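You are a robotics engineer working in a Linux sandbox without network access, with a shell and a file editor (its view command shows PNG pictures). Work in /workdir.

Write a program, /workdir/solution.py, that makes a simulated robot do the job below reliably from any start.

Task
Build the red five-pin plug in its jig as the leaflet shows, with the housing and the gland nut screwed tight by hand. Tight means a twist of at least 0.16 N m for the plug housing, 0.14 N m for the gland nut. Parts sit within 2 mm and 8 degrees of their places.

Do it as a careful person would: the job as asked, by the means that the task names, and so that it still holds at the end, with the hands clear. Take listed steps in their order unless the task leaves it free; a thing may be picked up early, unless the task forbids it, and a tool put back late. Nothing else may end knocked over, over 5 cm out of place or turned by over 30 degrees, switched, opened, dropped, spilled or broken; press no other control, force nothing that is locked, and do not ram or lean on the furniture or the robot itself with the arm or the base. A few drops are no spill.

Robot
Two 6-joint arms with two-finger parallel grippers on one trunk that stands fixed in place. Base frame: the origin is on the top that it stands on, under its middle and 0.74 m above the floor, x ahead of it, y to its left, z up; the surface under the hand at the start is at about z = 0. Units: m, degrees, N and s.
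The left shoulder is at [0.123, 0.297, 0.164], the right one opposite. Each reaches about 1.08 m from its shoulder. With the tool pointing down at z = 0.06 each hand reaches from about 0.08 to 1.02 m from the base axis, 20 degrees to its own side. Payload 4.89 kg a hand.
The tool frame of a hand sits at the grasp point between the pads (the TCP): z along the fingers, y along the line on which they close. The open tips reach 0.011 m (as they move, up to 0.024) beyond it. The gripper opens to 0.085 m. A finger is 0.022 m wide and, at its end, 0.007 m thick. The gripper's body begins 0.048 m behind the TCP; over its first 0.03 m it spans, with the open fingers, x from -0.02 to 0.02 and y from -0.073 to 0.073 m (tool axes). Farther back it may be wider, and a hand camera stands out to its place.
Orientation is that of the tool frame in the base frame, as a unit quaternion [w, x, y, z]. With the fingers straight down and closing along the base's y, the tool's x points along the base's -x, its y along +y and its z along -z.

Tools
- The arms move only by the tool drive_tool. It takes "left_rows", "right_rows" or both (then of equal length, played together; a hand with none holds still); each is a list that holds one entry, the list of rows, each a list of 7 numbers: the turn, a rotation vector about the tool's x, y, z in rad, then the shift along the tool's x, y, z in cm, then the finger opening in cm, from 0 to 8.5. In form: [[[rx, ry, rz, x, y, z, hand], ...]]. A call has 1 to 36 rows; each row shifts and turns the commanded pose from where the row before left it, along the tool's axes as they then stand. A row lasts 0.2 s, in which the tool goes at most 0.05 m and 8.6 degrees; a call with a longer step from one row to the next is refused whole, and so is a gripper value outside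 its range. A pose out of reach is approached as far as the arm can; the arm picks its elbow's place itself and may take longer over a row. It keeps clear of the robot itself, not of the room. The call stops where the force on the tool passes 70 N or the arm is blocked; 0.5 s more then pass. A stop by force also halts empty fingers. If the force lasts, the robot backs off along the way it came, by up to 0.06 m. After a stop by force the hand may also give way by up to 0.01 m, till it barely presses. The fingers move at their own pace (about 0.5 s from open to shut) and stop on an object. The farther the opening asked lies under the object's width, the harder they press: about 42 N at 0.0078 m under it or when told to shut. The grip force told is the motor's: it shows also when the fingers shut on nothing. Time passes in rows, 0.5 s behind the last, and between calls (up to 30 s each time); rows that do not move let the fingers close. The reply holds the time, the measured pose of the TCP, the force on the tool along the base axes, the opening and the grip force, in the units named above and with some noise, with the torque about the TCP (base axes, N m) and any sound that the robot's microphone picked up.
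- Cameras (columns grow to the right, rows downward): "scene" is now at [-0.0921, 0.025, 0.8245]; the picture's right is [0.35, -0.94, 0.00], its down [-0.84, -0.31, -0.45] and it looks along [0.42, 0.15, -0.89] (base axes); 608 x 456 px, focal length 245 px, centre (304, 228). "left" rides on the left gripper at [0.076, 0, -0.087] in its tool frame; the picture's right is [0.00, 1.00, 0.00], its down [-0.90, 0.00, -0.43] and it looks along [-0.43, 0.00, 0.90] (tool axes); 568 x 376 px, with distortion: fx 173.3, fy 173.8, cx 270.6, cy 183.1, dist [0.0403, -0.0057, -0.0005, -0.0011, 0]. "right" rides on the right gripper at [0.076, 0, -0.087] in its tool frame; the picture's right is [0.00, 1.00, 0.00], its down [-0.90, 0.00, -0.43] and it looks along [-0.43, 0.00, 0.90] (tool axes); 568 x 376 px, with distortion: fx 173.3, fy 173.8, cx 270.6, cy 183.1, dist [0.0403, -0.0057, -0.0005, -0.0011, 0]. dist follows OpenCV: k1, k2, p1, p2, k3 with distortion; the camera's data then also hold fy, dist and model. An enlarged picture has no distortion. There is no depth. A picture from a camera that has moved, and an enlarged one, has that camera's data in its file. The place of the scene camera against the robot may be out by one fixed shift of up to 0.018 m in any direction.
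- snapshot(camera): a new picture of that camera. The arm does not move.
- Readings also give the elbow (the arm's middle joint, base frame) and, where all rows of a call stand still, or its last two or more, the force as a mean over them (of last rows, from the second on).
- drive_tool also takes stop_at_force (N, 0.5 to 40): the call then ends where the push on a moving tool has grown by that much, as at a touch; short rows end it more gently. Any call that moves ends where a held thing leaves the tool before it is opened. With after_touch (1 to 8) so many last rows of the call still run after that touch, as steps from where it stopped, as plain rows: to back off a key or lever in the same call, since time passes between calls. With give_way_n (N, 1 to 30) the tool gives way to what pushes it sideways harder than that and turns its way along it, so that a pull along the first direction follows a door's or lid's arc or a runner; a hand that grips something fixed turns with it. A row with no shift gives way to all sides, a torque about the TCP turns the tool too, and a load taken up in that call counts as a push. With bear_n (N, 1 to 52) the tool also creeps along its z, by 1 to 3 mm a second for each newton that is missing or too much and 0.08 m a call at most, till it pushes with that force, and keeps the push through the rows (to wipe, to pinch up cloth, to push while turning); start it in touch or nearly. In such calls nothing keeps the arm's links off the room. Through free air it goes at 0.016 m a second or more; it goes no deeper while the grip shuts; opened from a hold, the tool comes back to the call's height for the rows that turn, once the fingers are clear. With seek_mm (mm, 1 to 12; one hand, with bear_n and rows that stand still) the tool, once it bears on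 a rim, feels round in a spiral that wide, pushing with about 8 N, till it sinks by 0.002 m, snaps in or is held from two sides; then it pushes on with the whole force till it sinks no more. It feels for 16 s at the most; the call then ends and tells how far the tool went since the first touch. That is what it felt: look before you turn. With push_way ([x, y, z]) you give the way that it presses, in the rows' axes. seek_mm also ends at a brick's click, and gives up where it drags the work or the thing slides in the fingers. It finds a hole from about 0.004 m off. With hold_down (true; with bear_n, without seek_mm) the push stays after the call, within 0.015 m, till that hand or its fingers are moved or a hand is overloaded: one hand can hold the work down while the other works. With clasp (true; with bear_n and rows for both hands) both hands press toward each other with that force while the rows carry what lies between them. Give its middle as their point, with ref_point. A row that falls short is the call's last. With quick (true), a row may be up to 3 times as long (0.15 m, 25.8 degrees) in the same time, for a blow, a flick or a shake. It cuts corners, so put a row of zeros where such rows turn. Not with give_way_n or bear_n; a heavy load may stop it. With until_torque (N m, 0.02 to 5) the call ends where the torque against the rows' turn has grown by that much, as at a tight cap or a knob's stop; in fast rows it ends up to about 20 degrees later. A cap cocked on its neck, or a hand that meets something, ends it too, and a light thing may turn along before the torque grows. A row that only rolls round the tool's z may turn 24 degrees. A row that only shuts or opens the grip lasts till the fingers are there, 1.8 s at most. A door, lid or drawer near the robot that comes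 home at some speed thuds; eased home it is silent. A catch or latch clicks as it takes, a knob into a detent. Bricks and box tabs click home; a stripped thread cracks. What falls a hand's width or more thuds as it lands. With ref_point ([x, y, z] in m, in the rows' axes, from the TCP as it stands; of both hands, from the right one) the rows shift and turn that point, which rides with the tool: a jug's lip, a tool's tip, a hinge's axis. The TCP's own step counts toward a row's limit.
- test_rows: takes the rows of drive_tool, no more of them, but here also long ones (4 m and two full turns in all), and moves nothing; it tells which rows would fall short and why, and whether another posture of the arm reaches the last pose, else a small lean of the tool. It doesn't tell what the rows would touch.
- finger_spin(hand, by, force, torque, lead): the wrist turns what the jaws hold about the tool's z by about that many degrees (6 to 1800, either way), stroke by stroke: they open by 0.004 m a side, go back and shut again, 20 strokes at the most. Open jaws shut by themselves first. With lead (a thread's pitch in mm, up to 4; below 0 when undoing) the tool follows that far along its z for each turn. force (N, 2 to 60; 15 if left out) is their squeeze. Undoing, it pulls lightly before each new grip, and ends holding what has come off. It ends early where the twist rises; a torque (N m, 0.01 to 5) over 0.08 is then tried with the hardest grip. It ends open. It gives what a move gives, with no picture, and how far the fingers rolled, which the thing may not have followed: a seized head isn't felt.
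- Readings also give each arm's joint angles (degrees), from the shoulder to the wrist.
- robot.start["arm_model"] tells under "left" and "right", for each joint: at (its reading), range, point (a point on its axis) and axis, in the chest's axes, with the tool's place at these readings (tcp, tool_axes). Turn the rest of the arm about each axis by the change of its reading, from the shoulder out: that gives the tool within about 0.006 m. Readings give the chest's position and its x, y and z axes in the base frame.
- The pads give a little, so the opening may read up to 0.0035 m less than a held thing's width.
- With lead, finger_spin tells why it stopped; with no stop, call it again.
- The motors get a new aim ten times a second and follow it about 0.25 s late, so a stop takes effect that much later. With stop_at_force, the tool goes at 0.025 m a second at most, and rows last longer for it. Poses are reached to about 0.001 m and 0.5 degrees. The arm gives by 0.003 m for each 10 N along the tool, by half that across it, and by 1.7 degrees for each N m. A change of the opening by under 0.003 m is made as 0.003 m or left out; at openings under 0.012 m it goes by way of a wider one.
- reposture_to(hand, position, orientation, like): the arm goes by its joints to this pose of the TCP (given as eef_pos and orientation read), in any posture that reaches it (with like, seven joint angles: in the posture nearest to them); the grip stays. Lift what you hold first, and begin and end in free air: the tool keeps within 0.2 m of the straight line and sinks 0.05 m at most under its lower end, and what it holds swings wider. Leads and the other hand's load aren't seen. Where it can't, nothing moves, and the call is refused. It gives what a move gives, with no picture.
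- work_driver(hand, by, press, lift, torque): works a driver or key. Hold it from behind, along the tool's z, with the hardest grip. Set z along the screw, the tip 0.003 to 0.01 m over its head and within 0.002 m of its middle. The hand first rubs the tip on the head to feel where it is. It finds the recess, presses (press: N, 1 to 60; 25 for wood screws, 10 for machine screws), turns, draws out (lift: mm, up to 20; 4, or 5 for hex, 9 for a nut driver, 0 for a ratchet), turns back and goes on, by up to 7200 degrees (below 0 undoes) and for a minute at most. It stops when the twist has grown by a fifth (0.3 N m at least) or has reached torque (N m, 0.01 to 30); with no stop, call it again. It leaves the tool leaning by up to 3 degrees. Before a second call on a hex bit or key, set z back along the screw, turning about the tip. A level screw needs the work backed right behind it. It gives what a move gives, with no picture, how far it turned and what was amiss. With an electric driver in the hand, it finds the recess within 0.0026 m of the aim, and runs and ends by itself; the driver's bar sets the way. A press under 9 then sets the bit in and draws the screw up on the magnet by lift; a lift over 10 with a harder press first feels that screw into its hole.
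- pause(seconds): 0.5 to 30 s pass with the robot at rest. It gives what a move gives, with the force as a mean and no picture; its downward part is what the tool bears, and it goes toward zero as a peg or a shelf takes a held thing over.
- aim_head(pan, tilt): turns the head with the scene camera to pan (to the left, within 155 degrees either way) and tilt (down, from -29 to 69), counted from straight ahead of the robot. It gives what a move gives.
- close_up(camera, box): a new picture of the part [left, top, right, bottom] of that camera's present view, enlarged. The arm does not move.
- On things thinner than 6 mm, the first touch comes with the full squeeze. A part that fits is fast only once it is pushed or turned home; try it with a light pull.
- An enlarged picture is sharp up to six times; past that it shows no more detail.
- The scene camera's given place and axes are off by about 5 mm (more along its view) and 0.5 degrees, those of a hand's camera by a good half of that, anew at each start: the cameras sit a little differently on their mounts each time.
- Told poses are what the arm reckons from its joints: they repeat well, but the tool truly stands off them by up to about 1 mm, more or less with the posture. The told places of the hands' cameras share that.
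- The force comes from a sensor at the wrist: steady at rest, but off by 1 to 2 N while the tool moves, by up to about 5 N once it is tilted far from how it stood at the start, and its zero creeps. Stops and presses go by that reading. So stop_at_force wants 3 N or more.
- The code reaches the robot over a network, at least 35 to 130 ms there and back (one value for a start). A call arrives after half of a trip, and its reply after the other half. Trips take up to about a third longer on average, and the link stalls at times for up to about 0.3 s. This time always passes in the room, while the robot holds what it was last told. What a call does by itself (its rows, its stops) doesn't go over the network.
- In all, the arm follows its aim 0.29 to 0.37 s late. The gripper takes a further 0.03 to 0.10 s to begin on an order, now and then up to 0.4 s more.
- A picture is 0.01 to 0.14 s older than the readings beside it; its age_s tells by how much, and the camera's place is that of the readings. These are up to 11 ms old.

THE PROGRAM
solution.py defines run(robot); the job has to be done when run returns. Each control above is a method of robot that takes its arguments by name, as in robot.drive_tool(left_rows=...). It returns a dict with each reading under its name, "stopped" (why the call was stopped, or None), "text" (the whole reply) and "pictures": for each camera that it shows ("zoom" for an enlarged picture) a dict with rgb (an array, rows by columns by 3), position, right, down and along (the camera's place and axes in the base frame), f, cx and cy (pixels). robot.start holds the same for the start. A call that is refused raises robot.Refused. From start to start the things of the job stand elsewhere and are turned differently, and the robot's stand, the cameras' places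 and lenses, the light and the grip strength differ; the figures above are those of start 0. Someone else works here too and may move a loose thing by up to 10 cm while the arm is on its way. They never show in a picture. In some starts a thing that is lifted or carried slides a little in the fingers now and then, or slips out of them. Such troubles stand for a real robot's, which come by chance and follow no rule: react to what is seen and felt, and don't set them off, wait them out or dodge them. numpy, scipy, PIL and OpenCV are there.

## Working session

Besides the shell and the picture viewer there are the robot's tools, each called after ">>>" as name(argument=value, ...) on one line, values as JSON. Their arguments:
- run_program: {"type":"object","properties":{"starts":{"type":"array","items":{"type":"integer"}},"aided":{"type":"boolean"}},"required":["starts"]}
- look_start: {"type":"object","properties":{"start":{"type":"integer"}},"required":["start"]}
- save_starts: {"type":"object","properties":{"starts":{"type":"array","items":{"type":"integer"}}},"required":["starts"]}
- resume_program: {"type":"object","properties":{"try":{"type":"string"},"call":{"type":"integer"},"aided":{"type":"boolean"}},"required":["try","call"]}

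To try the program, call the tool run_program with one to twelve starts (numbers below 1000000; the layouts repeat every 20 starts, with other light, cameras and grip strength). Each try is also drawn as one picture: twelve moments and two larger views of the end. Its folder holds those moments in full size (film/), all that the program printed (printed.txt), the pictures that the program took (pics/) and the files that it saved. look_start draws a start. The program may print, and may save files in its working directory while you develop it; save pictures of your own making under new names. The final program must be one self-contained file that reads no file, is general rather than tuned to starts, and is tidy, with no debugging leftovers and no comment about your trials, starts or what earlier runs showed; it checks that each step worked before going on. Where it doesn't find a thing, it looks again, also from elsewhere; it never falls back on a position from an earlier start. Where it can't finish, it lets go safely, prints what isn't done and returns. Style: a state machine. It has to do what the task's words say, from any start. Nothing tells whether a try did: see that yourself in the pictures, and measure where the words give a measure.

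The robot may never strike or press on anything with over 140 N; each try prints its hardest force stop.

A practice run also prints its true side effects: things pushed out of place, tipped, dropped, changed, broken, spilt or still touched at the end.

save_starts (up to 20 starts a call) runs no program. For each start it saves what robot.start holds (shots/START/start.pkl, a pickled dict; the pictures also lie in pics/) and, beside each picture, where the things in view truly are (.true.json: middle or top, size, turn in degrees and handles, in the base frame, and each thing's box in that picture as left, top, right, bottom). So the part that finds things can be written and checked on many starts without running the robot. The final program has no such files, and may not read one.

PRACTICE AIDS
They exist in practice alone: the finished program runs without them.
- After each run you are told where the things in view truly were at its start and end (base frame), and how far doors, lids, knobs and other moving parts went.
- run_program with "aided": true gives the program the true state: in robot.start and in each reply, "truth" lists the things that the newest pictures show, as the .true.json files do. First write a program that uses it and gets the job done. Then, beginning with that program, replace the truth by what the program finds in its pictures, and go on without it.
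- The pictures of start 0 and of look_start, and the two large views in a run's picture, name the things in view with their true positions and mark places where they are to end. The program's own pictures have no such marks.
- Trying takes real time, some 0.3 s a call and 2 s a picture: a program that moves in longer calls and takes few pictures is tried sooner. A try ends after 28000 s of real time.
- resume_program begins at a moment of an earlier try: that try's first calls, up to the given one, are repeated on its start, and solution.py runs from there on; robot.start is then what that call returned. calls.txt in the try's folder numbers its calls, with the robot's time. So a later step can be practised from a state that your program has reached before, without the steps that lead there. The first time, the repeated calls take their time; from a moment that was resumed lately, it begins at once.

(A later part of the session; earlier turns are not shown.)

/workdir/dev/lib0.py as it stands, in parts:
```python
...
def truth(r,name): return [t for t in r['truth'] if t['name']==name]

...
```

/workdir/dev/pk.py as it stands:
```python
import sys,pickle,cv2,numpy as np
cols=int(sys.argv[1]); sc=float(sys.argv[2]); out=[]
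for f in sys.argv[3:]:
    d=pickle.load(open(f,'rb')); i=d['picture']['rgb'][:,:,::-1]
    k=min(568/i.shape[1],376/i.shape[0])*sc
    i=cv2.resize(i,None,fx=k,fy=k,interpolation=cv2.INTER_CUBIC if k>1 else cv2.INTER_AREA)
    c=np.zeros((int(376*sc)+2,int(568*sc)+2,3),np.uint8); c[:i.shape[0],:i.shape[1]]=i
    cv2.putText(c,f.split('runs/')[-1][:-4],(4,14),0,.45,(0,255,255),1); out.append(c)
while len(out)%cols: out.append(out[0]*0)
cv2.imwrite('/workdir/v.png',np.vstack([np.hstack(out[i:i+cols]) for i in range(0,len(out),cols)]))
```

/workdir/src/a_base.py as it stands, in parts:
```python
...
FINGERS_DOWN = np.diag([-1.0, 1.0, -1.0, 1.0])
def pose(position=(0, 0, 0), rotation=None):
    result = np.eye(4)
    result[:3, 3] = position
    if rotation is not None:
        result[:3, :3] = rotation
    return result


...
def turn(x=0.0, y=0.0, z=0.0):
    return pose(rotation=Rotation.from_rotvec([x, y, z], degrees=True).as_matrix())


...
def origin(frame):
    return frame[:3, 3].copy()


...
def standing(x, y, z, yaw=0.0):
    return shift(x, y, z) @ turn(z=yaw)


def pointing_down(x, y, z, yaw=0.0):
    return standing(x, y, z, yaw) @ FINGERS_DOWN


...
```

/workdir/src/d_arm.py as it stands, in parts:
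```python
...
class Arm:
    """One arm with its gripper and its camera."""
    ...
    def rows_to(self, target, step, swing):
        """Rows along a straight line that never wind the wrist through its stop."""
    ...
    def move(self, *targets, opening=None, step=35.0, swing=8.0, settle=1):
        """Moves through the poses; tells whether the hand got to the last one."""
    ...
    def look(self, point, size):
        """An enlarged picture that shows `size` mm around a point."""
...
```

>>> run_program(starts=[6,7,8,10,12,14,19,17], aided=true)

```text
start 6: the program ran to its end; ended at 28 s after 26 calls; force stops 0; side effects: none; picture: runs/015_start6/film.png
truly, at the start (base frame, m): plug shroud middle [0.3, 0.163, 0.031], turned -93.0 degrees; pin retainer middle [0.385, -0.144, 0.01], turned -91.0 degrees; gasket middle [0.218, 0.168, 0.007], turned -93.0 degrees; cable seal middle [0.384, -0.209, 0.013], turned -91.0 degrees; clamp ring middle [0.384, -0.261, 0.01], turned -91.0 degrees; thick earth pin middle [0.213, -0.187, 0.038], turned -108.0 degrees; plug housing middle [0.304, 0.248, 0.036], turned -93.0 degrees; gland nut middle [0.222, 0.255, 0.017], turned -93.0 degrees; five-pin plug leaflet middle [0.593, -0.033, 0.133], turned -94.0 degrees; scorched tier middle [0.38, -0.54, 0.021], turned -90.0 degrees; socket tier middle [0.38, -0.64, 0.021], turned -90.0 degrees; gland tray middle [0.384, -0.199, 0.007], turned -91.0 degrees; tower leaflet middle [0.614, -0.78, 0.133], turned -90.0 degrees
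truly, at the end (base frame, m): plug shroud middle [0.3, 0.163, 0.031], turned -93.0 degrees; pin retainer middle [0.385, -0.144, 0.01], turned -91.0 degrees; gasket middle [0.218, 0.168, 0.007], turned -93.0 degrees; cable seal middle [0.384, -0.209, 0.013], turned -91.0 degrees; clamp ring middle [0.384, -0.261, 0.01], turned -91.0 degrees; thick earth pin middle [0.213, -0.187, 0.038], turned -108.0 degrees; thin pin middle [0.231, -0.13, 0.038], turned -108.0 degrees; thin pin middle [0.222, -0.158, 0.038], turned -108.0 degrees; thin pin middle [0.203, -0.215, 0.038], turned -108.0 degrees; thin pin middle [0.194, -0.244, 0.038], turned -108.0 degrees; plug housing middle [0.304, 0.248, 0.036], turned -93.0 degrees; gland nut middle [0.222, 0.255, 0.017], turned -93.0 degrees; housing tray middle [0.262, 0.208, 0.007], turned -93.0 degrees; gland tray middle [0.384, -0.199, 0.007], turned -91.0 degrees; pin holder middle [0.213, -0.187, 0.014], turned -108.0 degrees; scorched tier middle [0.38, -0.54, 0.021], turned -90.0 degrees
[True, True, True, True]

start 7: the program ran to its end; ended at 25 s after 26 calls; force stops 0; side effects: none; picture: runs/015_start7/film.png
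truly, at the start (base frame, m): plug shroud middle [0.278, 0.161, 0.031], turned -75.0 degrees; pin retainer middle [0.369, -0.129, 0.01], turned -92.0 degrees; gasket middle [0.198, 0.14, 0.007], turned -75.0 degrees; cable seal middle [0.367, -0.194, 0.013], turned -92.0 degrees; clamp ring middle [0.365, -0.246, 0.01], turned -92.0 degrees; thick earth pin middle [0.168, -0.147, 0.038], turned -75.0 degrees; plug housing middle [0.255, 0.243, 0.036], turned -75.0 degrees; gland nut middle [0.175, 0.224, 0.017], turned -75.0 degrees; five-pin plug leaflet middle [0.572, 0.051, 0.133], turned -94.0 degrees; scorched tier middle [0.38, -0.54, 0.021], turned -90.0 degrees; socket tier middle [0.38, -0.64, 0.021], turned -90.0 degrees; tower lid middle [0.275, -0.54, 0.007], turned -90.0 degrees; tower leaflet middle [0.614, -0.78, 0.133], turned -90.0 degrees; charger tier middle [0.275, -0.64, 0.015], turned -90.0 degrees; gland tray middle [0.367, -0.184, 0.007], turned -92.0 degrees; housing tray middle [0.227, 0.192, 0.007], turned -75.0 degrees
truly, at the end (base frame, m): plug shroud middle [0.278, 0.161, 0.031], turned -75.0 degrees; pin retainer middle [0.369, -0.129, 0.01], turned -92.0 degrees; gasket middle [0.198, 0.14, 0.007], turned -75.0 degrees; cable seal middle [0.367, -0.194, 0.013], turned -92.0 degrees; clamp ring middle [0.365, -0.246, 0.01], turned -92.0 degrees; thick earth pin middle [0.168, -0.147, 0.038], turned -75.0 degrees; thin pin middle [0.153, -0.089, 0.038], turned -75.0 degrees; thin pin middle [0.161, -0.118, 0.038], turned -75.0 degrees; thin pin middle [0.176, -0.176, 0.038], turned -75.0 degrees; thin pin middle [0.183, -0.205, 0.038], turned -75.0 degrees; plug housing middle [0.255, 0.243, 0.036], turned -75.0 degrees;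 gland nut middle [0.175, 0.224, 0.017], turned -75.0 degrees; gland tray middle [0.367, -0.184, 0.007], turned -92.0 degrees; housing tray middle [0.227, 0.192, 0.007], turned -75.0 degrees; scorched tier middle [0.38, -0.54, 0.021], turned -90.0 degrees; tower lid middle [0.275, -0.54, 0.007], turned -90.0 degrees
[True, True, True, True]

start 8: the program ran to its end; ended at 26 s after 26 calls; force stops 0; side effects: none; picture: runs/015_start8/film.png
truly, at the start (base frame, m): plug shroud middle [0.331, 0.216, 0.031], turned -62.0 degrees; pin retainer middle [0.283, -0.194, 0.01], turned -74.0 degrees; gasket middle [0.257, 0.178, 0.007], turned -62.0 degrees; cable seal middle [0.301, -0.256, 0.013], turned -74.0 degrees; clamp ring middle [0.315, -0.306, 0.01], turned -74.0 degrees; plug housing middle [0.29, 0.291, 0.036], turned -62.0 degrees; gland nut middle [0.216, 0.255, 0.017], turned -62.0 degrees; five-pin plug leaflet middle [0.602, 0.079, 0.133], turned -92.0 degrees; housing tray middle [0.274, 0.235, 0.007], turned -62.0 degrees; gland tray middle [0.298, -0.247, 0.007], turned -74.0 degrees; scorched tier middle [0.38, -0.54, 0.021], turned -90.0 degrees; socket tier middle [0.38, -0.64, 0.021], turned -90.0 degrees
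truly, at the end (base frame, m): plug shroud middle [0.331, 0.216, 0.031], turned -62.0 degrees; pin retainer middle [0.283, -0.194, 0.01], turned -74.0 degrees; gasket middle [0.257, 0.178, 0.007], turned -62.0 degrees; cable seal middle [0.301, -0.256, 0.013], turned -74.0 degrees; clamp ring middle [0.315, -0.306, 0.01], turned -74.0 degrees; thick earth pin middle [0.153, -0.051, 0.038], turned -93.0 degrees; thin pin middle [0.156, 0.009, 0.038], turned -93.0 degrees; thin pin middle [0.155, -0.021, 0.038], turned -93.0 degrees; thin pin middle [0.151, -0.081, 0.038], turned -93.0 degrees; thin pin middle [0.15, -0.111, 0.038], turned -93.0 degrees; plug housing middle [0.29, 0.291, 0.036], turned -62.0 degrees; gland nut middle [0.216, 0.255, 0.017], turned -62.0 degrees; gland tray middle [0.298, -0.247, 0.007], turned -74.0 degrees; housing tray middle [0.274, 0.235, 0.007], turned -62.0 degrees; scorched tier middle [0.38, -0.54, 0.021], turned -90.0 degrees; tower lid middle [0.275, -0.54, 0.007], turned -90.0 degrees
[True, True, True, True]

start 10: the program ran to its end; ended at 25 s after 26 calls; force stops 0; side effects: none; picture: runs/015_start10/film.png
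truly, at the start (base frame, m): plug shroud middle [0.282, 0.185, 0.031], turned -108.0 degrees; pin retainer middle [0.391, -0.164, 0.01], turned -99.0 degrees; gasket middle [0.204, 0.212, 0.007], turned -108.0 degrees; cable seal middle [0.382, -0.228, 0.013], turned -99.0 degrees; clamp ring middle [0.374, -0.28, 0.01], turned -99.0 degrees; plug housing middle [0.308, 0.266, 0.036], turned -108.0 degrees; gland nut middle [0.231, 0.295, 0.017], turned -108.0 degrees; five-pin plug leaflet middle [0.574, 0.076, 0.133], turned -93.0 degrees; scorched tier middle [0.38, -0.54, 0.021], turned -90.0 degrees; gland tray middle [0.383, -0.218, 0.007], turned -99.0 degrees; tower lid middle [0.275, -0.54, 0.007], turned -90.0 degrees; socket tier middle [0.38, -0.64, 0.021], turned -90.0 degrees; charger tier middle [0.275, -0.64, 0.015], turned -90.0 degrees
truly, at the end (base frame, m): plug shroud middle [0.282, 0.185, 0.031], turned -108.0 degrees; pin retainer middle [0.391, -0.164, 0.01], turned -99.0 degrees; gasket middle [0.204, 0.212, 0.007], turned -108.0 degrees; cable seal middle [0.382, -0.228, 0.013], turned -99.0 degrees; clamp ring middle [0.374, -0.28, 0.01], turned -99.0 degrees; thick earth pin middle [0.203, -0.177, 0.038], turned -111.0 degrees; thin pin middle [0.225, -0.121, 0.038], turned -111.0 degrees; thin pin middle [0.214, -0.149, 0.038], turned -111.0 degrees; thin pin middle [0.192, -0.205, 0.038], turned -111.0 degrees; thin pin middle [0.182, -0.232, 0.038], turned -111.0 degrees; plug housing middle [0.308, 0.266, 0.036], turned -108.0 degrees; gland nut middle [0.231, 0.295, 0.017], turned -108.0 degrees; housing tray middle [0.257, 0.239, 0.007], turned -108.0 degrees; gland tray middle [0.383, -0.218, 0.007], turned -99.0 degrees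; pin holder middle [0.203, -0.177, 0.014], turned -111.0 degrees; scorched tier middle [0.38, -0.54, 0.021], turned -90.0 degrees
[True, True, True, True]

start 12: the program ran to its end; ended at 25 s after 26 calls; force stops 0; side effects: none; picture: runs/015_start12/film.png
truly, at the start (base frame, m): plug shroud middle [0.336, 0.337, 0.031], turned -104.0 degrees; pin retainer middle [0.321, -0.042, 0.01], turned -94.0 degrees; cable seal middle [0.316, -0.107, 0.013], turned -94.0 degrees; clamp ring middle [0.313, -0.159, 0.01], turned -94.0 degrees; plug housing middle [0.356, 0.42, 0.036], turned -104.0 degrees; five-pin plug leaflet middle [0.534, 0.034, 0.133], turned -94.0 degrees; gland tray middle [0.317, -0.097, 0.007], turned -94.0 degrees; housing tray middle [0.307, 0.389, 0.007], turned -104.0 degrees
truly, at the end (base frame, m): plug shroud middle [0.336, 0.337, 0.031], turned -104.0 degrees; pin retainer middle [0.321, -0.042, 0.01], turned -94.0 degrees; gasket middle [0.256, 0.358, 0.007], turned -104.0 degrees; cable seal middle [0.316, -0.107, 0.013], turned -94.0 degrees; clamp ring middle [0.313, -0.159, 0.01], turned -94.0 degrees; thick earth pin middle [0.201, -0.051, 0.038], turned -92.0 degrees; thin pin middle [0.203, 0.009, 0.038], turned -92.0 degrees; thin pin middle [0.202, -0.021, 0.038], turned -92.0 degrees; thin pin middle [0.2, -0.081, 0.038], turned -92.0 degrees; thin pin middle [0.199, -0.111, 0.038], turned -92.0 degrees; plug housing middle [0.356, 0.42, 0.036], turned -104.0 degrees; gland nut middle [0.277, 0.442, 0.017], turned -104.0 degrees; scorched tier middle [0.33, -0.39, 0.021], turned -90.0 degrees; housing tray middle [0.307, 0.389, 0.007], turned -104.0 degrees; tower lid middle [0.225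, -0.39, 0.007], turned -90.0 degrees; socket tier middle [0.33, -0.49, 0.021], turned -90.0 degrees
[True, True, True, True]

start 14: the program ran to its end; ended at 27 s after 26 calls; force stops 0; side effects: none; picture: runs/015_start14/film.png
truly, at the start (base frame, m): plug shroud middle [0.308, 0.201, 0.031], turned -92.0 degrees; pin retainer middle [0.367, -0.159, 0.01], turned -86.0 degrees; gasket middle [0.226, 0.205, 0.007], turned -92.0 degrees; cable seal middle [0.371, -0.223, 0.013], turned -86.0 degrees; clamp ring middle [0.375, -0.275, 0.01], turned -86.0 degrees; plug housing middle [0.311, 0.286, 0.036], turned -92.0 degrees; gland nut middle [0.229, 0.292, 0.017], turned -92.0 degrees; five-pin plug leaflet middle [0.563, -0.021, 0.133], turned -86.0 degrees; gland tray middle [0.371, -0.213, 0.007], turned -86.0 degrees; scorched tier middle [0.38, -0.54, 0.021], turned -90.0 degrees; tower lid middle [0.275, -0.54, 0.007], turned -90.0 degrees; socket tier middle [0.38, -0.64, 0.021], turned -90.0 degrees; housing tray middle [0.269, 0.245, 0.007], turned -92.0 degrees; charger tier middle [0.275, -0.64, 0.015], turned -90.0 degrees
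truly, at the end (base frame, m): plug shroud middle [0.308, 0.201, 0.031], turned -92.0 degrees; pin retainer middle [0.367, -0.159, 0.01], turned -86.0 degrees; gasket middle [0.226, 0.205, 0.007], turned -92.0 degrees; cable seal middle [0.371, -0.223, 0.013], turned -86.0 degrees; clamp ring middle [0.375, -0.275, 0.01], turned -86.0 degrees; thick earth pin middle [0.189, -0.079, 0.038], turned -61.0 degrees; thin pin middle [0.159, -0.026, 0.038], turned -61.0 degrees; thin pin middle [0.174, -0.053, 0.038], turned -61.0 degrees; thin pin middle [0.204, -0.105, 0.038], turned -61.0 degrees; thin pin middle [0.218, -0.131, 0.038], turned -61.0 degrees; plug housing middle [0.311, 0.286, 0.036], turned -92.0 degrees; gland nut middle [0.229, 0.292, 0.017], turned -92.0 degrees; housing tray middle [0.269, 0.245, 0.007], turned -92.0 degrees; gland tray middle [0.371, -0.213, 0.007], turned -86.0 degrees; scorched tier middle [0.38, -0.54, 0.021], turned -90.0 degrees; tower lid middle [0.275, -0.54, 0.007], turned -90.0 degrees
[True, True, True, True]

start 19: the program ran to its end; ended at 23 s after 26 calls; force stops 0; side effects: none; picture: runs/015_start19/film.png
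truly, at the start (base frame, m): plug shroud middle [0.31, 0.189, 0.031], turned -77.0 degrees; pin retainer middle [0.373, -0.174, 0.01], turned -103.0 degrees; gasket middle [0.229, 0.171, 0.007], turned -77.0 degrees; cable seal middle [0.358, -0.237, 0.013], turned -103.0 degrees; clamp ring middle [0.347, -0.288, 0.01], turned -103.0 degrees; plug housing middle [0.289, 0.272, 0.036], turned -77.0 degrees; gland nut middle [0.209, 0.256, 0.017], turned -77.0 degrees; five-pin plug leaflet middle [0.591, -0.019, 0.133], turned -85.0 degrees; scorched tier middle [0.38, -0.54, 0.021], turned -90.0 degrees; gland tray middle [0.361, -0.228, 0.007], turned -103.0 degrees; tower lid middle [0.275, -0.54, 0.007], turned -90.0 degrees; socket tier middle [0.38, -0.64, 0.021], turned -90.0 degrees; charger tier middle [0.275, -0.64, 0.015], turned -90.0 degrees; pin holder middle [0.189, -0.16, 0.014], turned -60.0 degrees
truly, at the end (base frame, m): plug shroud middle [0.31, 0.189, 0.031], turned -77.0 degrees; pin retainer middle [0.373, -0.174, 0.01], turned -103.0 degrees; gasket middle [0.229, 0.171, 0.007], turned -77.0 degrees; cable seal middle [0.358, -0.237, 0.013], turned -103.0 degrees; clamp ring middle [0.347, -0.288, 0.01], turned -103.0 degrees; thick earth pin middle [0.189, -0.16, 0.038], turned -60.0 degrees; thin pin middle [0.159, -0.108, 0.038], turned -60.0 degrees; thin pin middle [0.174, -0.134, 0.038], turned -60.0 degrees; thin pin middle [0.204, -0.186, 0.038], turned -60.0 degrees; thin pin middle [0.22, -0.212, 0.038], turned -60.0 degrees; plug housing middle [0.289, 0.272, 0.036], turned -77.0 degrees; gland nut middle [0.209, 0.256, 0.017], turned -77.0 degrees; gland tray middle [0.361, -0.228, 0.007], turned -103.0 degrees; housing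 tray middle [0.26, 0.222, 0.007], turned -77.0 degrees; pin holder middle [0.189, -0.16, 0.014], turned -60.0 degrees; scorched tier middle [0.38, -0.54, 0.021], turned -90.0 degrees
[True, True, True, True]

start 17: the program ran to its end; ended at 24 s after 26 calls; force stops 0; side effects: none; picture: runs/015_start17/film.png
truly, at the start (base frame, m): plug shroud middle [0.249, 0.146, 0.031], turned -86.0 degrees; pin retainer middle [0.255, -0.148, 0.01], turned -85.0 degrees; gasket middle [0.167, 0.141, 0.007], turned -86.0 degrees; cable seal middle [0.26, -0.213, 0.013], turned -85.0 degrees; clamp ring middle [0.264, -0.265, 0.01], turned -85.0 degrees; plug housing middle [0.242, 0.231, 0.036], turned -86.0 degrees; gland nut middle [0.16, 0.228, 0.017], turned -86.0 degrees; five-pin plug leaflet middle [0.454, 0.052, 0.133], turned -89.0 degrees; scorched tier middle [0.28, -0.54, 0.021], turned -90.0 degrees
truly, at the end (base frame, m): plug shroud middle [0.249, 0.146, 0.031], turned -86.0 degrees; pin retainer middle [0.255, -0.148, 0.01], turned -85.0 degrees; gasket middle [0.167, 0.141, 0.007], turned -86.0 degrees; cable seal middle [0.26, -0.213, 0.013], turned -85.0 degrees; clamp ring middle [0.264, -0.265, 0.01], turned -85.0 degrees; thick earth pin middle [0.098, -0.122, 0.038], turned -73.0 degrees; thin pin middle [0.089, -0.094, 0.038], turned -73.0 degrees; thin pin middle [0.106, -0.151, 0.038], turned -73.0 degrees; thin pin middle [0.115, -0.18, 0.038], turned -73.0 degrees; plug housing middle [0.242, 0.231, 0.036], turned -86.0 degrees; gland nut middle [0.16, 0.228, 0.017], turned -86.0 degrees; gland tray middle [0.259, -0.203, 0.007], turned -85.0 degrees; housing tray middle [0.205, 0.186, 0.007], turned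 -86.0 degrees; scorched tier middle [0.28, -0.54, 0.021], turned -90.0 degrees; five-pin plug leaflet middle [0.454, 0.052, 0.133], turned -89.0 degrees; tower lid middle [0.175, -0.54, 0.007], turned -90.0 degrees
[True, True, True, True]
```

```bash
cd /workdir; cat runs/015_start6/tr.txt | cut -c1-900; python3 dev/pk.py 4 .8 runs/015_start{12,17}/v00*.pkl
```

```text
(147, -292, 86, 0) {'stopped': None, 'text': "right hand would fall short: row 1, 2 (row 1: the arm would meet the robot's body; short by 0.024 m and 0.0 degrees; no clear posture reaches the last pose from here; it does with the tool turned by [-30.0, 0.0, 0.0] degrees about the base axes)", 'right hand would fall short': "row 1, 2 (row 1: the arm would meet the robot's body; short by 0.024 m and 0.0 degrees; no clear posture reaches the last pose from here; it does with the tool turned by [-30.0, 0.0, 0.0] degrees about the base axes)", 'pictures': {}}
(96, 14, 86, 0) {'stopped': None, 'text': 'every row is in reach', 'every row is in reach': '', 'pictures': {}}
(96, 14, 86, 60) {'stopped': None, 'text': 'every row is in reach', 'every row is in reach': '', 'pictures': {}}
(200, -100, 86, 0) {'stopped': None, 'text': 'every row is in reach', 'every row is in reach': '', 'pictures': {}}
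```

View /workdir/v.png

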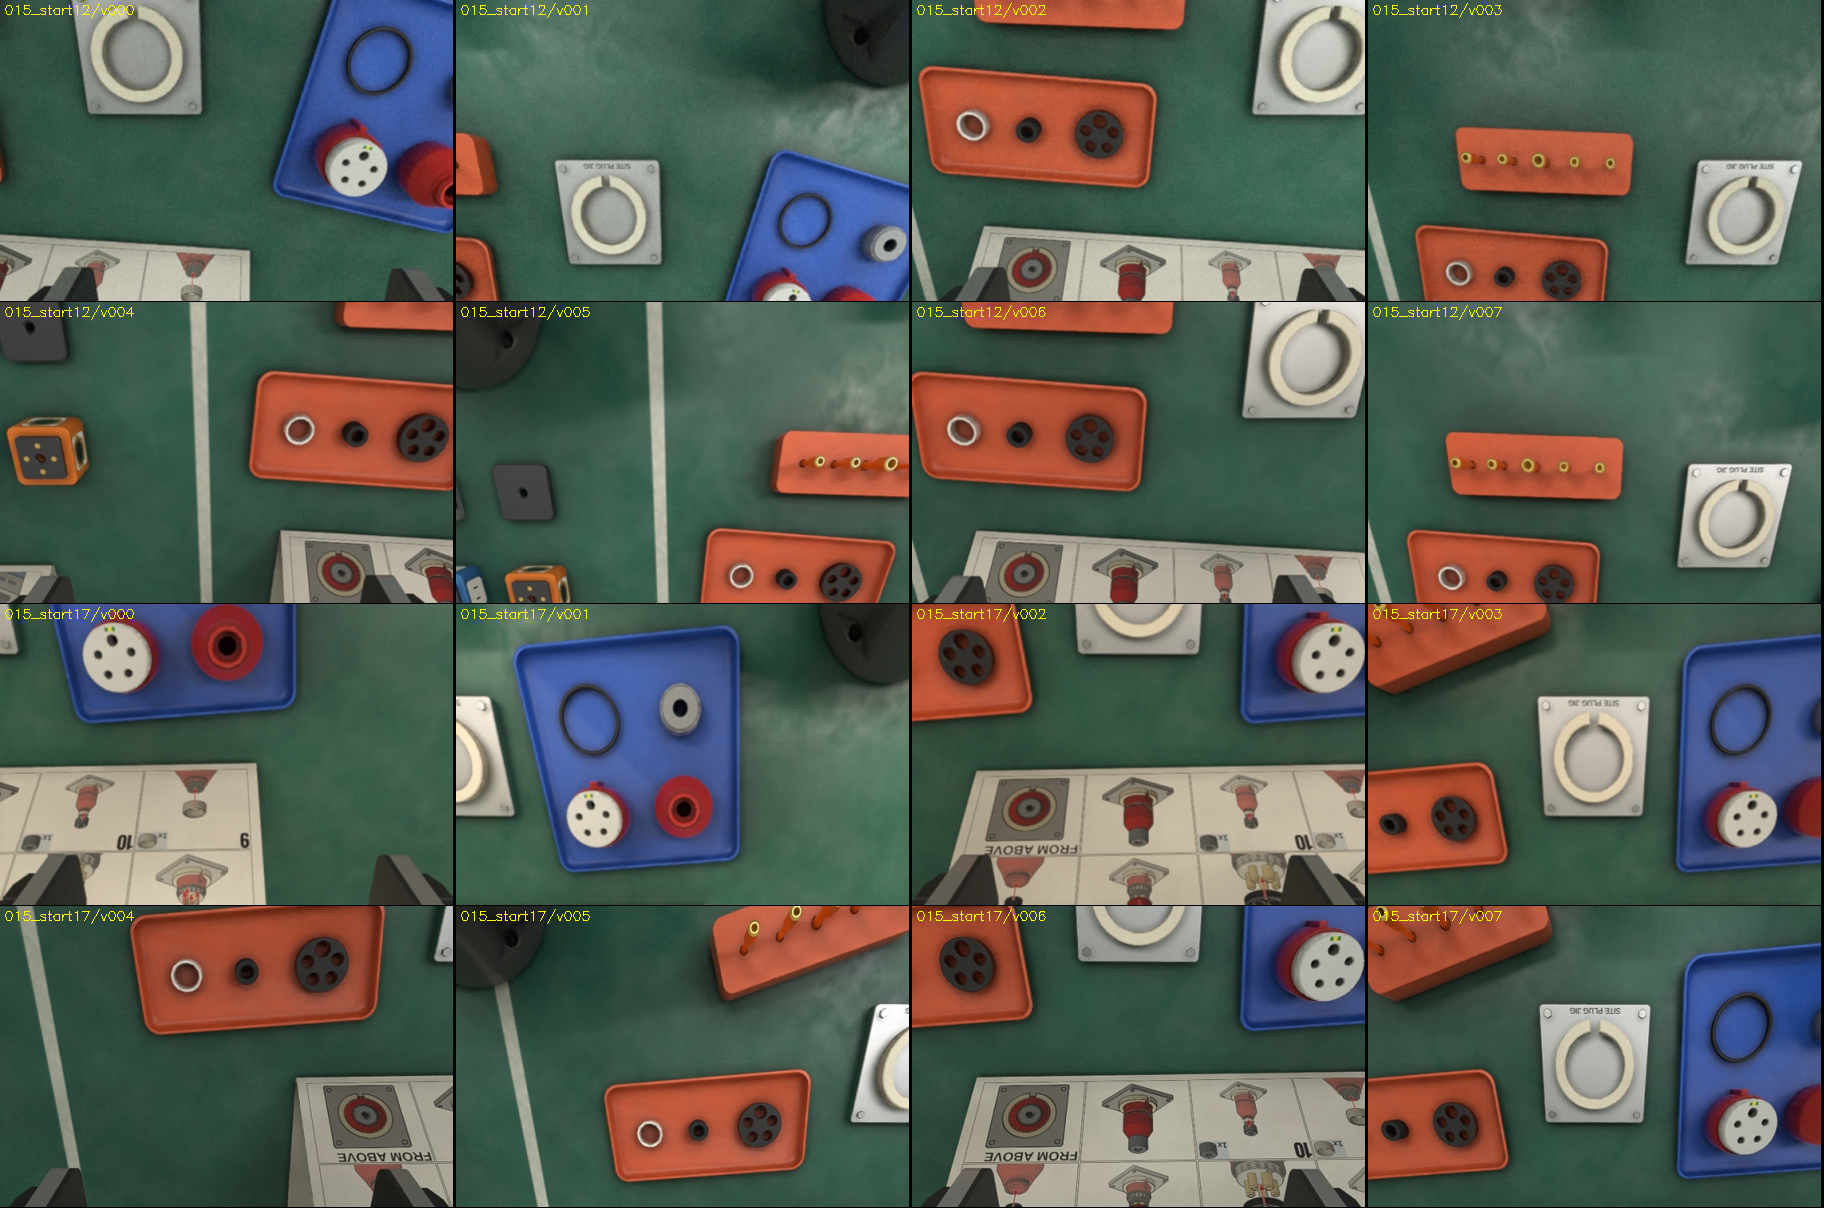

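```bash
cd /workdir; ls runs/014_start4/film runs/014_start4/pics; python3 -c "
import cv2
a=cv2.imread('runs/014_start4/film.png'); print(a.shape)"
```

```text
runs/014_start4/film:
00_0s.png
01_0s.png
02_5s.png
03_5s.png
04_5s.png
05_13s.png
06_13s.png
07_20s.png
08_20s.png
09_20s.png
10_23s.png
11_23s.png

runs/014_start4/pics:
000_left.json
000_left.png
000_right.json
000_right.png
000_scene.json
000_scene.png
007_zoom.json
007_zoom.png
008_left.json
008_left.png
011_zoom.json
011_zoom.png
012_left.json
012_left.png
015_zoom.json
015_zoom.png
016_right.json
016_right.png
019_zoom.json
019_zoom.png
020_right.json
020_right.png
(1000, 1280, 3)
```

View /workdir/runs/014_start4/film.png

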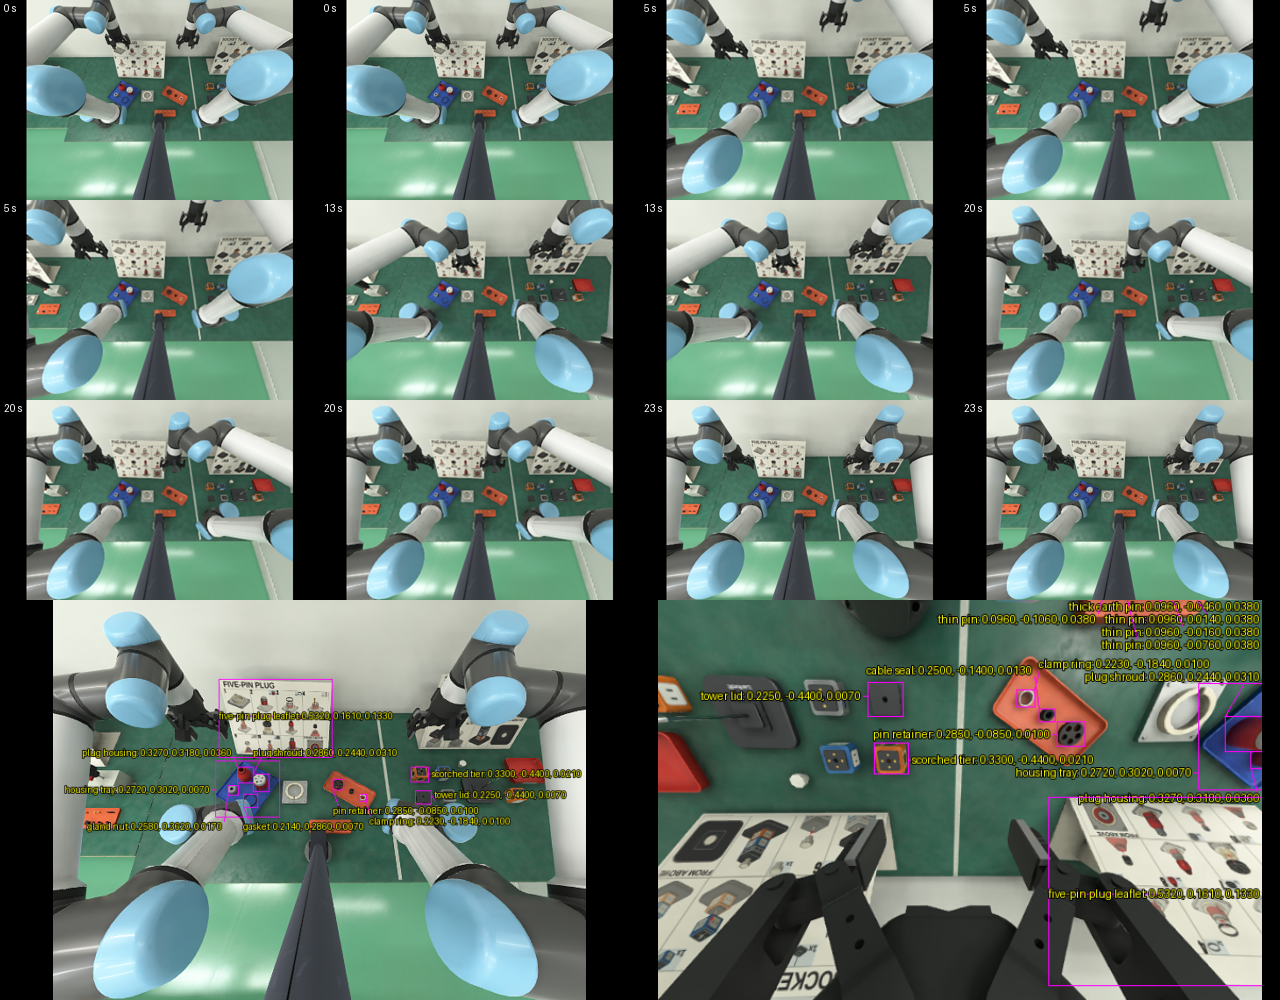

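```bash
cd /workdir; cat > dev/s3.py <<'E'
import pickle,re
a=np.radians(25.46)
CAMERA=pose((76,0,-86.3),np.array([[0,1,0],[-np.cos(a),0,-np.sin(a)],[-np.sin(a),0,np.cos(a)]]).T)
N=[0]
def View(picture,tcp,gap,mount):
    pickle.dump(dict(picture=picture,tcp=tcp,gap=gap),open('v%03d.pkl'%N[0],'wb')); N[0]+=1
def run(robot):
    A=[Arm(robot,s) for s in('left','right')]
    for a in A:
        x,y,z=origin(a.aim); a.move(pointing_down(x,y,380),opening=85)
    for a in A: a.move(pointing_down(310,a.sign*330,380),opening=20)
    a=A[1]
    print(a.move(pointing_down(250,-200,280,110)@turn(y=0))); a.look([0,0,100],900)
    print(a.move(standing(200,-200,300,120)@turn(y=-40)@FINGERS_DOWN)); a.look([0,0,200],900)
    a.move(pointing_down(310,-330,300))
    f=open('tr.txt','w')
    for a,ys,z in ((A[1],range(170,-340,-30),86),(A[1],range(170,-340,-30),180),(A[0],range(110,340,30),30),(A[0],range(110,340,30),170)):
      for yaw,pitch in ((0,0),(60,0),(-60,0),(0,30)):
        out=[]
        for y in ys:
            s=(a.aim,a.yaw); P=lambda x: standing(x,y,z,yaw)@turn(y=pitch)@FINGERS_DOWN
            rows=sum((a.rows_to(P(x),1000,400) for x in range(300,20,-10)),[]); a.aim,a.yaw=s
            t=robot.test_rows(**{a.side+'_rows':[rows]})['text']
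            m=re.search(r'row (\d+)',t); out.append('%d:%s'%(y,'%d'%(310-10*int(m.group(1))) if m else '-')+('' if not m or 'body' in t else '*'))
        print(a.side,z,yaw,pitch,' '.join(out),file=f)
E
cat src/a_base.py src/d_arm.py dev/s3.py > solution.py
```

```text
(no output)
```

>>> run_program(starts=[4])

```text
start 4: the program ran to its end; ended at 51 s after 209 calls; force stops 0; side effects: none; picture: runs/016_start4/film.png
truly, at the start (base frame, m): plug shroud middle [0.286, 0.244, 0.031], turned -120.0 degrees; pin retainer middle [0.285, -0.085, 0.01], turned -122.0 degrees; gasket middle [0.214, 0.286, 0.007], turned -120.0 degrees; clamp ring middle [0.223, -0.184, 0.01], turned -122.0 degrees; plug housing middle [0.327, 0.318, 0.036], turned -120.0 degrees; gland nut middle [0.258, 0.362, 0.017], turned -120.0 degrees; five-pin plug leaflet middle [0.532, 0.161, 0.133], turned -93.0 degrees; housing tray middle [0.272, 0.302, 0.007], turned -120.0 degrees; gland tray middle [0.256, -0.132, 0.007], turned -122.0 degrees; scorched tier middle [0.33, -0.44, 0.021], turned -90.0 degrees
truly, at the end (base frame, m): plug shroud middle [0.286, 0.244, 0.031], turned -120.0 degrees; pin retainer middle [0.285, -0.085, 0.01], turned -122.0 degrees; gasket middle [0.214, 0.286, 0.007], turned -120.0 degrees; cable seal middle [0.25, -0.14, 0.013], turned -122.0 degrees; clamp ring middle [0.223, -0.184, 0.01], turned -122.0 degrees; thick earth pin middle [0.096, -0.046, 0.038], turned -90.0 degrees; thin pin middle [0.096, 0.014, 0.038], turned -90.0 degrees; thin pin middle [0.096, -0.016, 0.038], turned -90.0 degrees; thin pin middle [0.096, -0.076, 0.038], turned -90.0 degrees; thin pin middle [0.096, -0.106, 0.038], turned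 -90.0 degrees; plug housing middle [0.327, 0.318, 0.036], turned -120.0 degrees; gland nut middle [0.258, 0.362, 0.017], turned -120.0 degrees; scorched tier middle [0.33, -0.44, 0.021], turned -90.0 degrees; tower lid middle [0.225, -0.44, 0.007], turned -90.0 degrees; socket tier middle [0.33, -0.54, 0.021], turned -90.0 degrees; gland tray middle [0.256, -0.132, 0.007], turned -122.0 degrees
True
True
```

```bash
cd /workdir; cat runs/016_start4/tr.txt | cut -c1-900; python3 dev/pk.py 2 1.3 runs/016_start4/v00*.pkl
```

```text
right 86 0 0 170:160* 140:100* 110:- 80:- 50:- 20:90 -10:90 -40:30 -70:- -100:- -130:- -160:- -190:- -220:120 -250:200 -280:230 -310:250
right 86 60 0 170:170* 140:60* 110:- 80:50 50:40 20:40 -10:60 -40:50 -70:- -100:- -130:- -160:- -190:- -220:120 -250:150 -280:190 -310:220
right 86 -60 0 170:210* 140:180* 110:120* 80:- 50:50 20:60 -10:50 -40:30 -70:50 -100:30 -130:- -160:- -190:- -220:100 -250:170 -280:200 -310:210
right 86 0 30 170:120* 140:70* 110:- 80:- 50:30 20:50 -10:50 -40:40 -70:- -100:- -130:- -160:- -190:- -220:80 -250:130 -280:160 -310:170
right 180 0 0 170:120* 140:70* 110:- 80:- 50:- 20:60 -10:60 -40:- -70:- -100:- -130:- -160:- -190:- -220:- -250:80 -280:150 -310:180
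right 180 60 0 170:130* 140:- 110:- 80:30 50:- 20:- -10:30 -40:30 -70:- -100:- -130:- -160:- -190:- -220:- -250:80 -280:160 -310:200
right 180 -60 0 170:140* 140:100* 110:- 80:- 50:30 20:40 -10:- -40:- -70:30 -100:- -130:- -160:- -190:- -220:- -250:110 -280:170 -310:190
right 180 0 30 170:100* 140:50* 110:- 80:- 50:- 20:- -10:- -40:- -70:- -100:- -130:- -160:- -190:- -220:100 -250:140 -280:160 -310:180
left 30 0 0 110:- 140:- 170:- 200:160 230:210 260:240 290:260 320:280
left 30 60 0 110:- 140:- 170:- 200:160 230:210 260:240 290:260 320:280
left 30 -60 0 110:- 140:- 170:- 200:160 230:210 260:240 290:260 320:280
left 30 0 30 110:- 140:- 170:- 200:- 230:120 260:160 290:170 320:190
left 170 0 0 110:- 140:- 170:- 200:- 230:- 260:110 290:160 320:190
left 170 60 0 110:- 140:- 170:- 200:- 230:- 260:140 290:180 320:200
left 170 -60 0 110:- 140:- 170:- 200:- 230:- 260:130 290:180 320:210
left 170 0 30 110:- 140:- 170:- 200:- 230:120 260:150 290:160 320:180
```

View /workdir/v.png

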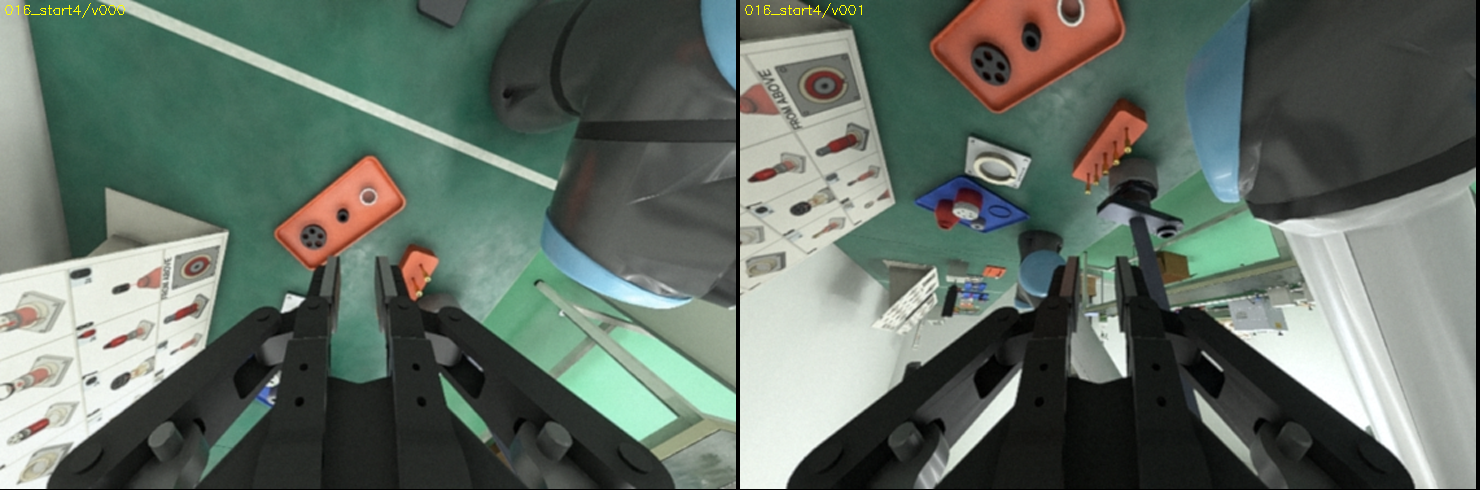

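```bash
cd /workdir; cat > dev/col.py <<'E'
import sys,glob,pickle
exec(open('/workdir/src/a_base.py').read())
a=np.radians(25.46)
CAMERA=pose((76,0,-86.3),np.array([[0,1,0],[-np.cos(a),0,-np.sin(a)],[-np.sin(a),0,np.cos(a)]]).T)
np.set_printoptions(precision=2,suppress=True,linewidth=200)
PT={'plug shroud':('white',(0,0,26)),'plug housing':('red',(-21,0,12)),'gland nut':('grey',(0,11.5,12)),'pin retainer':('black',(0,0,5)),'gland tray':('orange',(30,0,-3)),'housing tray':('blue',(0,0,-3))}
out={}
for d in sorted(glob.glob('runs/01[45]_start*')):
    T=pickle.load(open(d+'/truth.pkl','rb'))
    for f in sorted(glob.glob(d+'/v*.pkl')):
        v=pickle.load(open(f,'rb')); p=v['picture']; A=np.array([p['right'],p['down'],p['along']]); C=p['position']*1000
        im=p['rgb'].astype(float); r=im.reshape(-1,3); g=r[(r[:,1]>r[:,0]*1.25)&(r[:,1]>r[:,2]*1.05)]; g=np.median(g,0)
        out.setdefault('mat',[]).append(np.r_[g,g[1]])
        for t in T.values():
            if t['name'] in PT:
                n,o=PT[t['name']]; q=A@(np.array(t['centre'])*1000+o-C); u=(p['f']*q[:2]/q[2]+[p['cx'],p['cy']]).astype(int)
                if 5<u[0]<im.shape[1]-5 and 5<u[1]<im.shape[0]-5: out.setdefault(n,[]).append(np.r_[im[u[1]-1:u[1]+2,u[0]-1:u[0]+2].mean((0,1)),g[1]])
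for n,v in out.items():
    v=np.array(v); F=np.c_[v[:,:3],np.log(v[:,0]/v[:,1]),np.log(v[:,2]/v[:,1]),np.log(v[:,:3].max(1)/v[:,3])]
    print(n,len(v)); print(np.percentile(F,[2,10,50,90,98],axis=0).T.tolist().__repr__()[:0],*[np.percentile(F[:,i],[2,10,50,90,98]) for i in range(6)])
E
python3 dev/col.py
```

```text
mat 112
 [49.44 56.2  69.   84.   93.9 ] [ 78.44  89.   110.   130.9  141.78] [ 62.88  73.1   90.5  109.9  120.  ] [-0.53 -0.5  -0.45 -0.4  -0.38] [-0.25 -0.23 -0.19 -0.14 -0.12] [0. 0. 0. 0. 0.]
white 60
 [182.48 198.08 227.89 253.48 254.65] [182.42 198.58 230.39 253.91 254.87] [170.4  186.99 215.78 247.42 254.29] [-0.06 -0.04  0.    0.04  0.04] [-0.1  -0.09 -0.04 -0.01  0.  ] [0.56 0.58 0.71 0.83 0.88]
red 37
 [145.52 154.33 176.11 204.82 218.12] [38.99 40.51 49.   62.71 81.51] [ 34.69  39.67  48.    75.31 102.83] [0.64 0.91 1.34 1.4  1.43] [-0.16 -0.15 -0.04  0.18  0.29] [0.21 0.27 0.42 0.58 0.63]
grey 26
 [ 79.33 145.72 168.44 194.22 203.44] [ 78.39 143.78 167.89 195.33 205.33] [ 78.94 138.72 166.06 194.   201.39] [-0.06 -0.03 -0.    0.02  0.02] [-0.06 -0.06 -0.03  0.02  0.18] [-0.64  0.23  0.34  0.49  0.56]
blue 54
 [ 58.35  60.57  76.67  90.92 102.58] [ 80.85  88.48 108.11 122.33 130.91] [142.74 151.76 184.78 211.41 220.9 ] [-0.46 -0.42 -0.33 -0.23 -0.17] [0.44 0.48 0.54 0.62 0.64] [0.26 0.32 0.45 0.58 0.65]
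black 68
 [47.83 51.08 61.83 72.27 79.32] [47.45 50.56 62.44 70.81 79.46] [43.75 48.34 59.61 68.76 74.55] [-0.05 -0.03  0.01  0.05  0.07] [-0.1  -0.09 -0.04  0.    0.02] [-0.68 -0.62 -0.5  -0.36 -0.28]
orange 63
 [173.2  191.29 215.33 235.58 243.22] [ 83.25  87.67 103.67 117.   131.33] [55.44 57.58 69.78 84.53 92.56] [0.62 0.67 0.73 0.79 0.82] [-0.47 -0.45 -0.39 -0.33 -0.27] [0.57 0.61 0.73 0.85 0.87]
```

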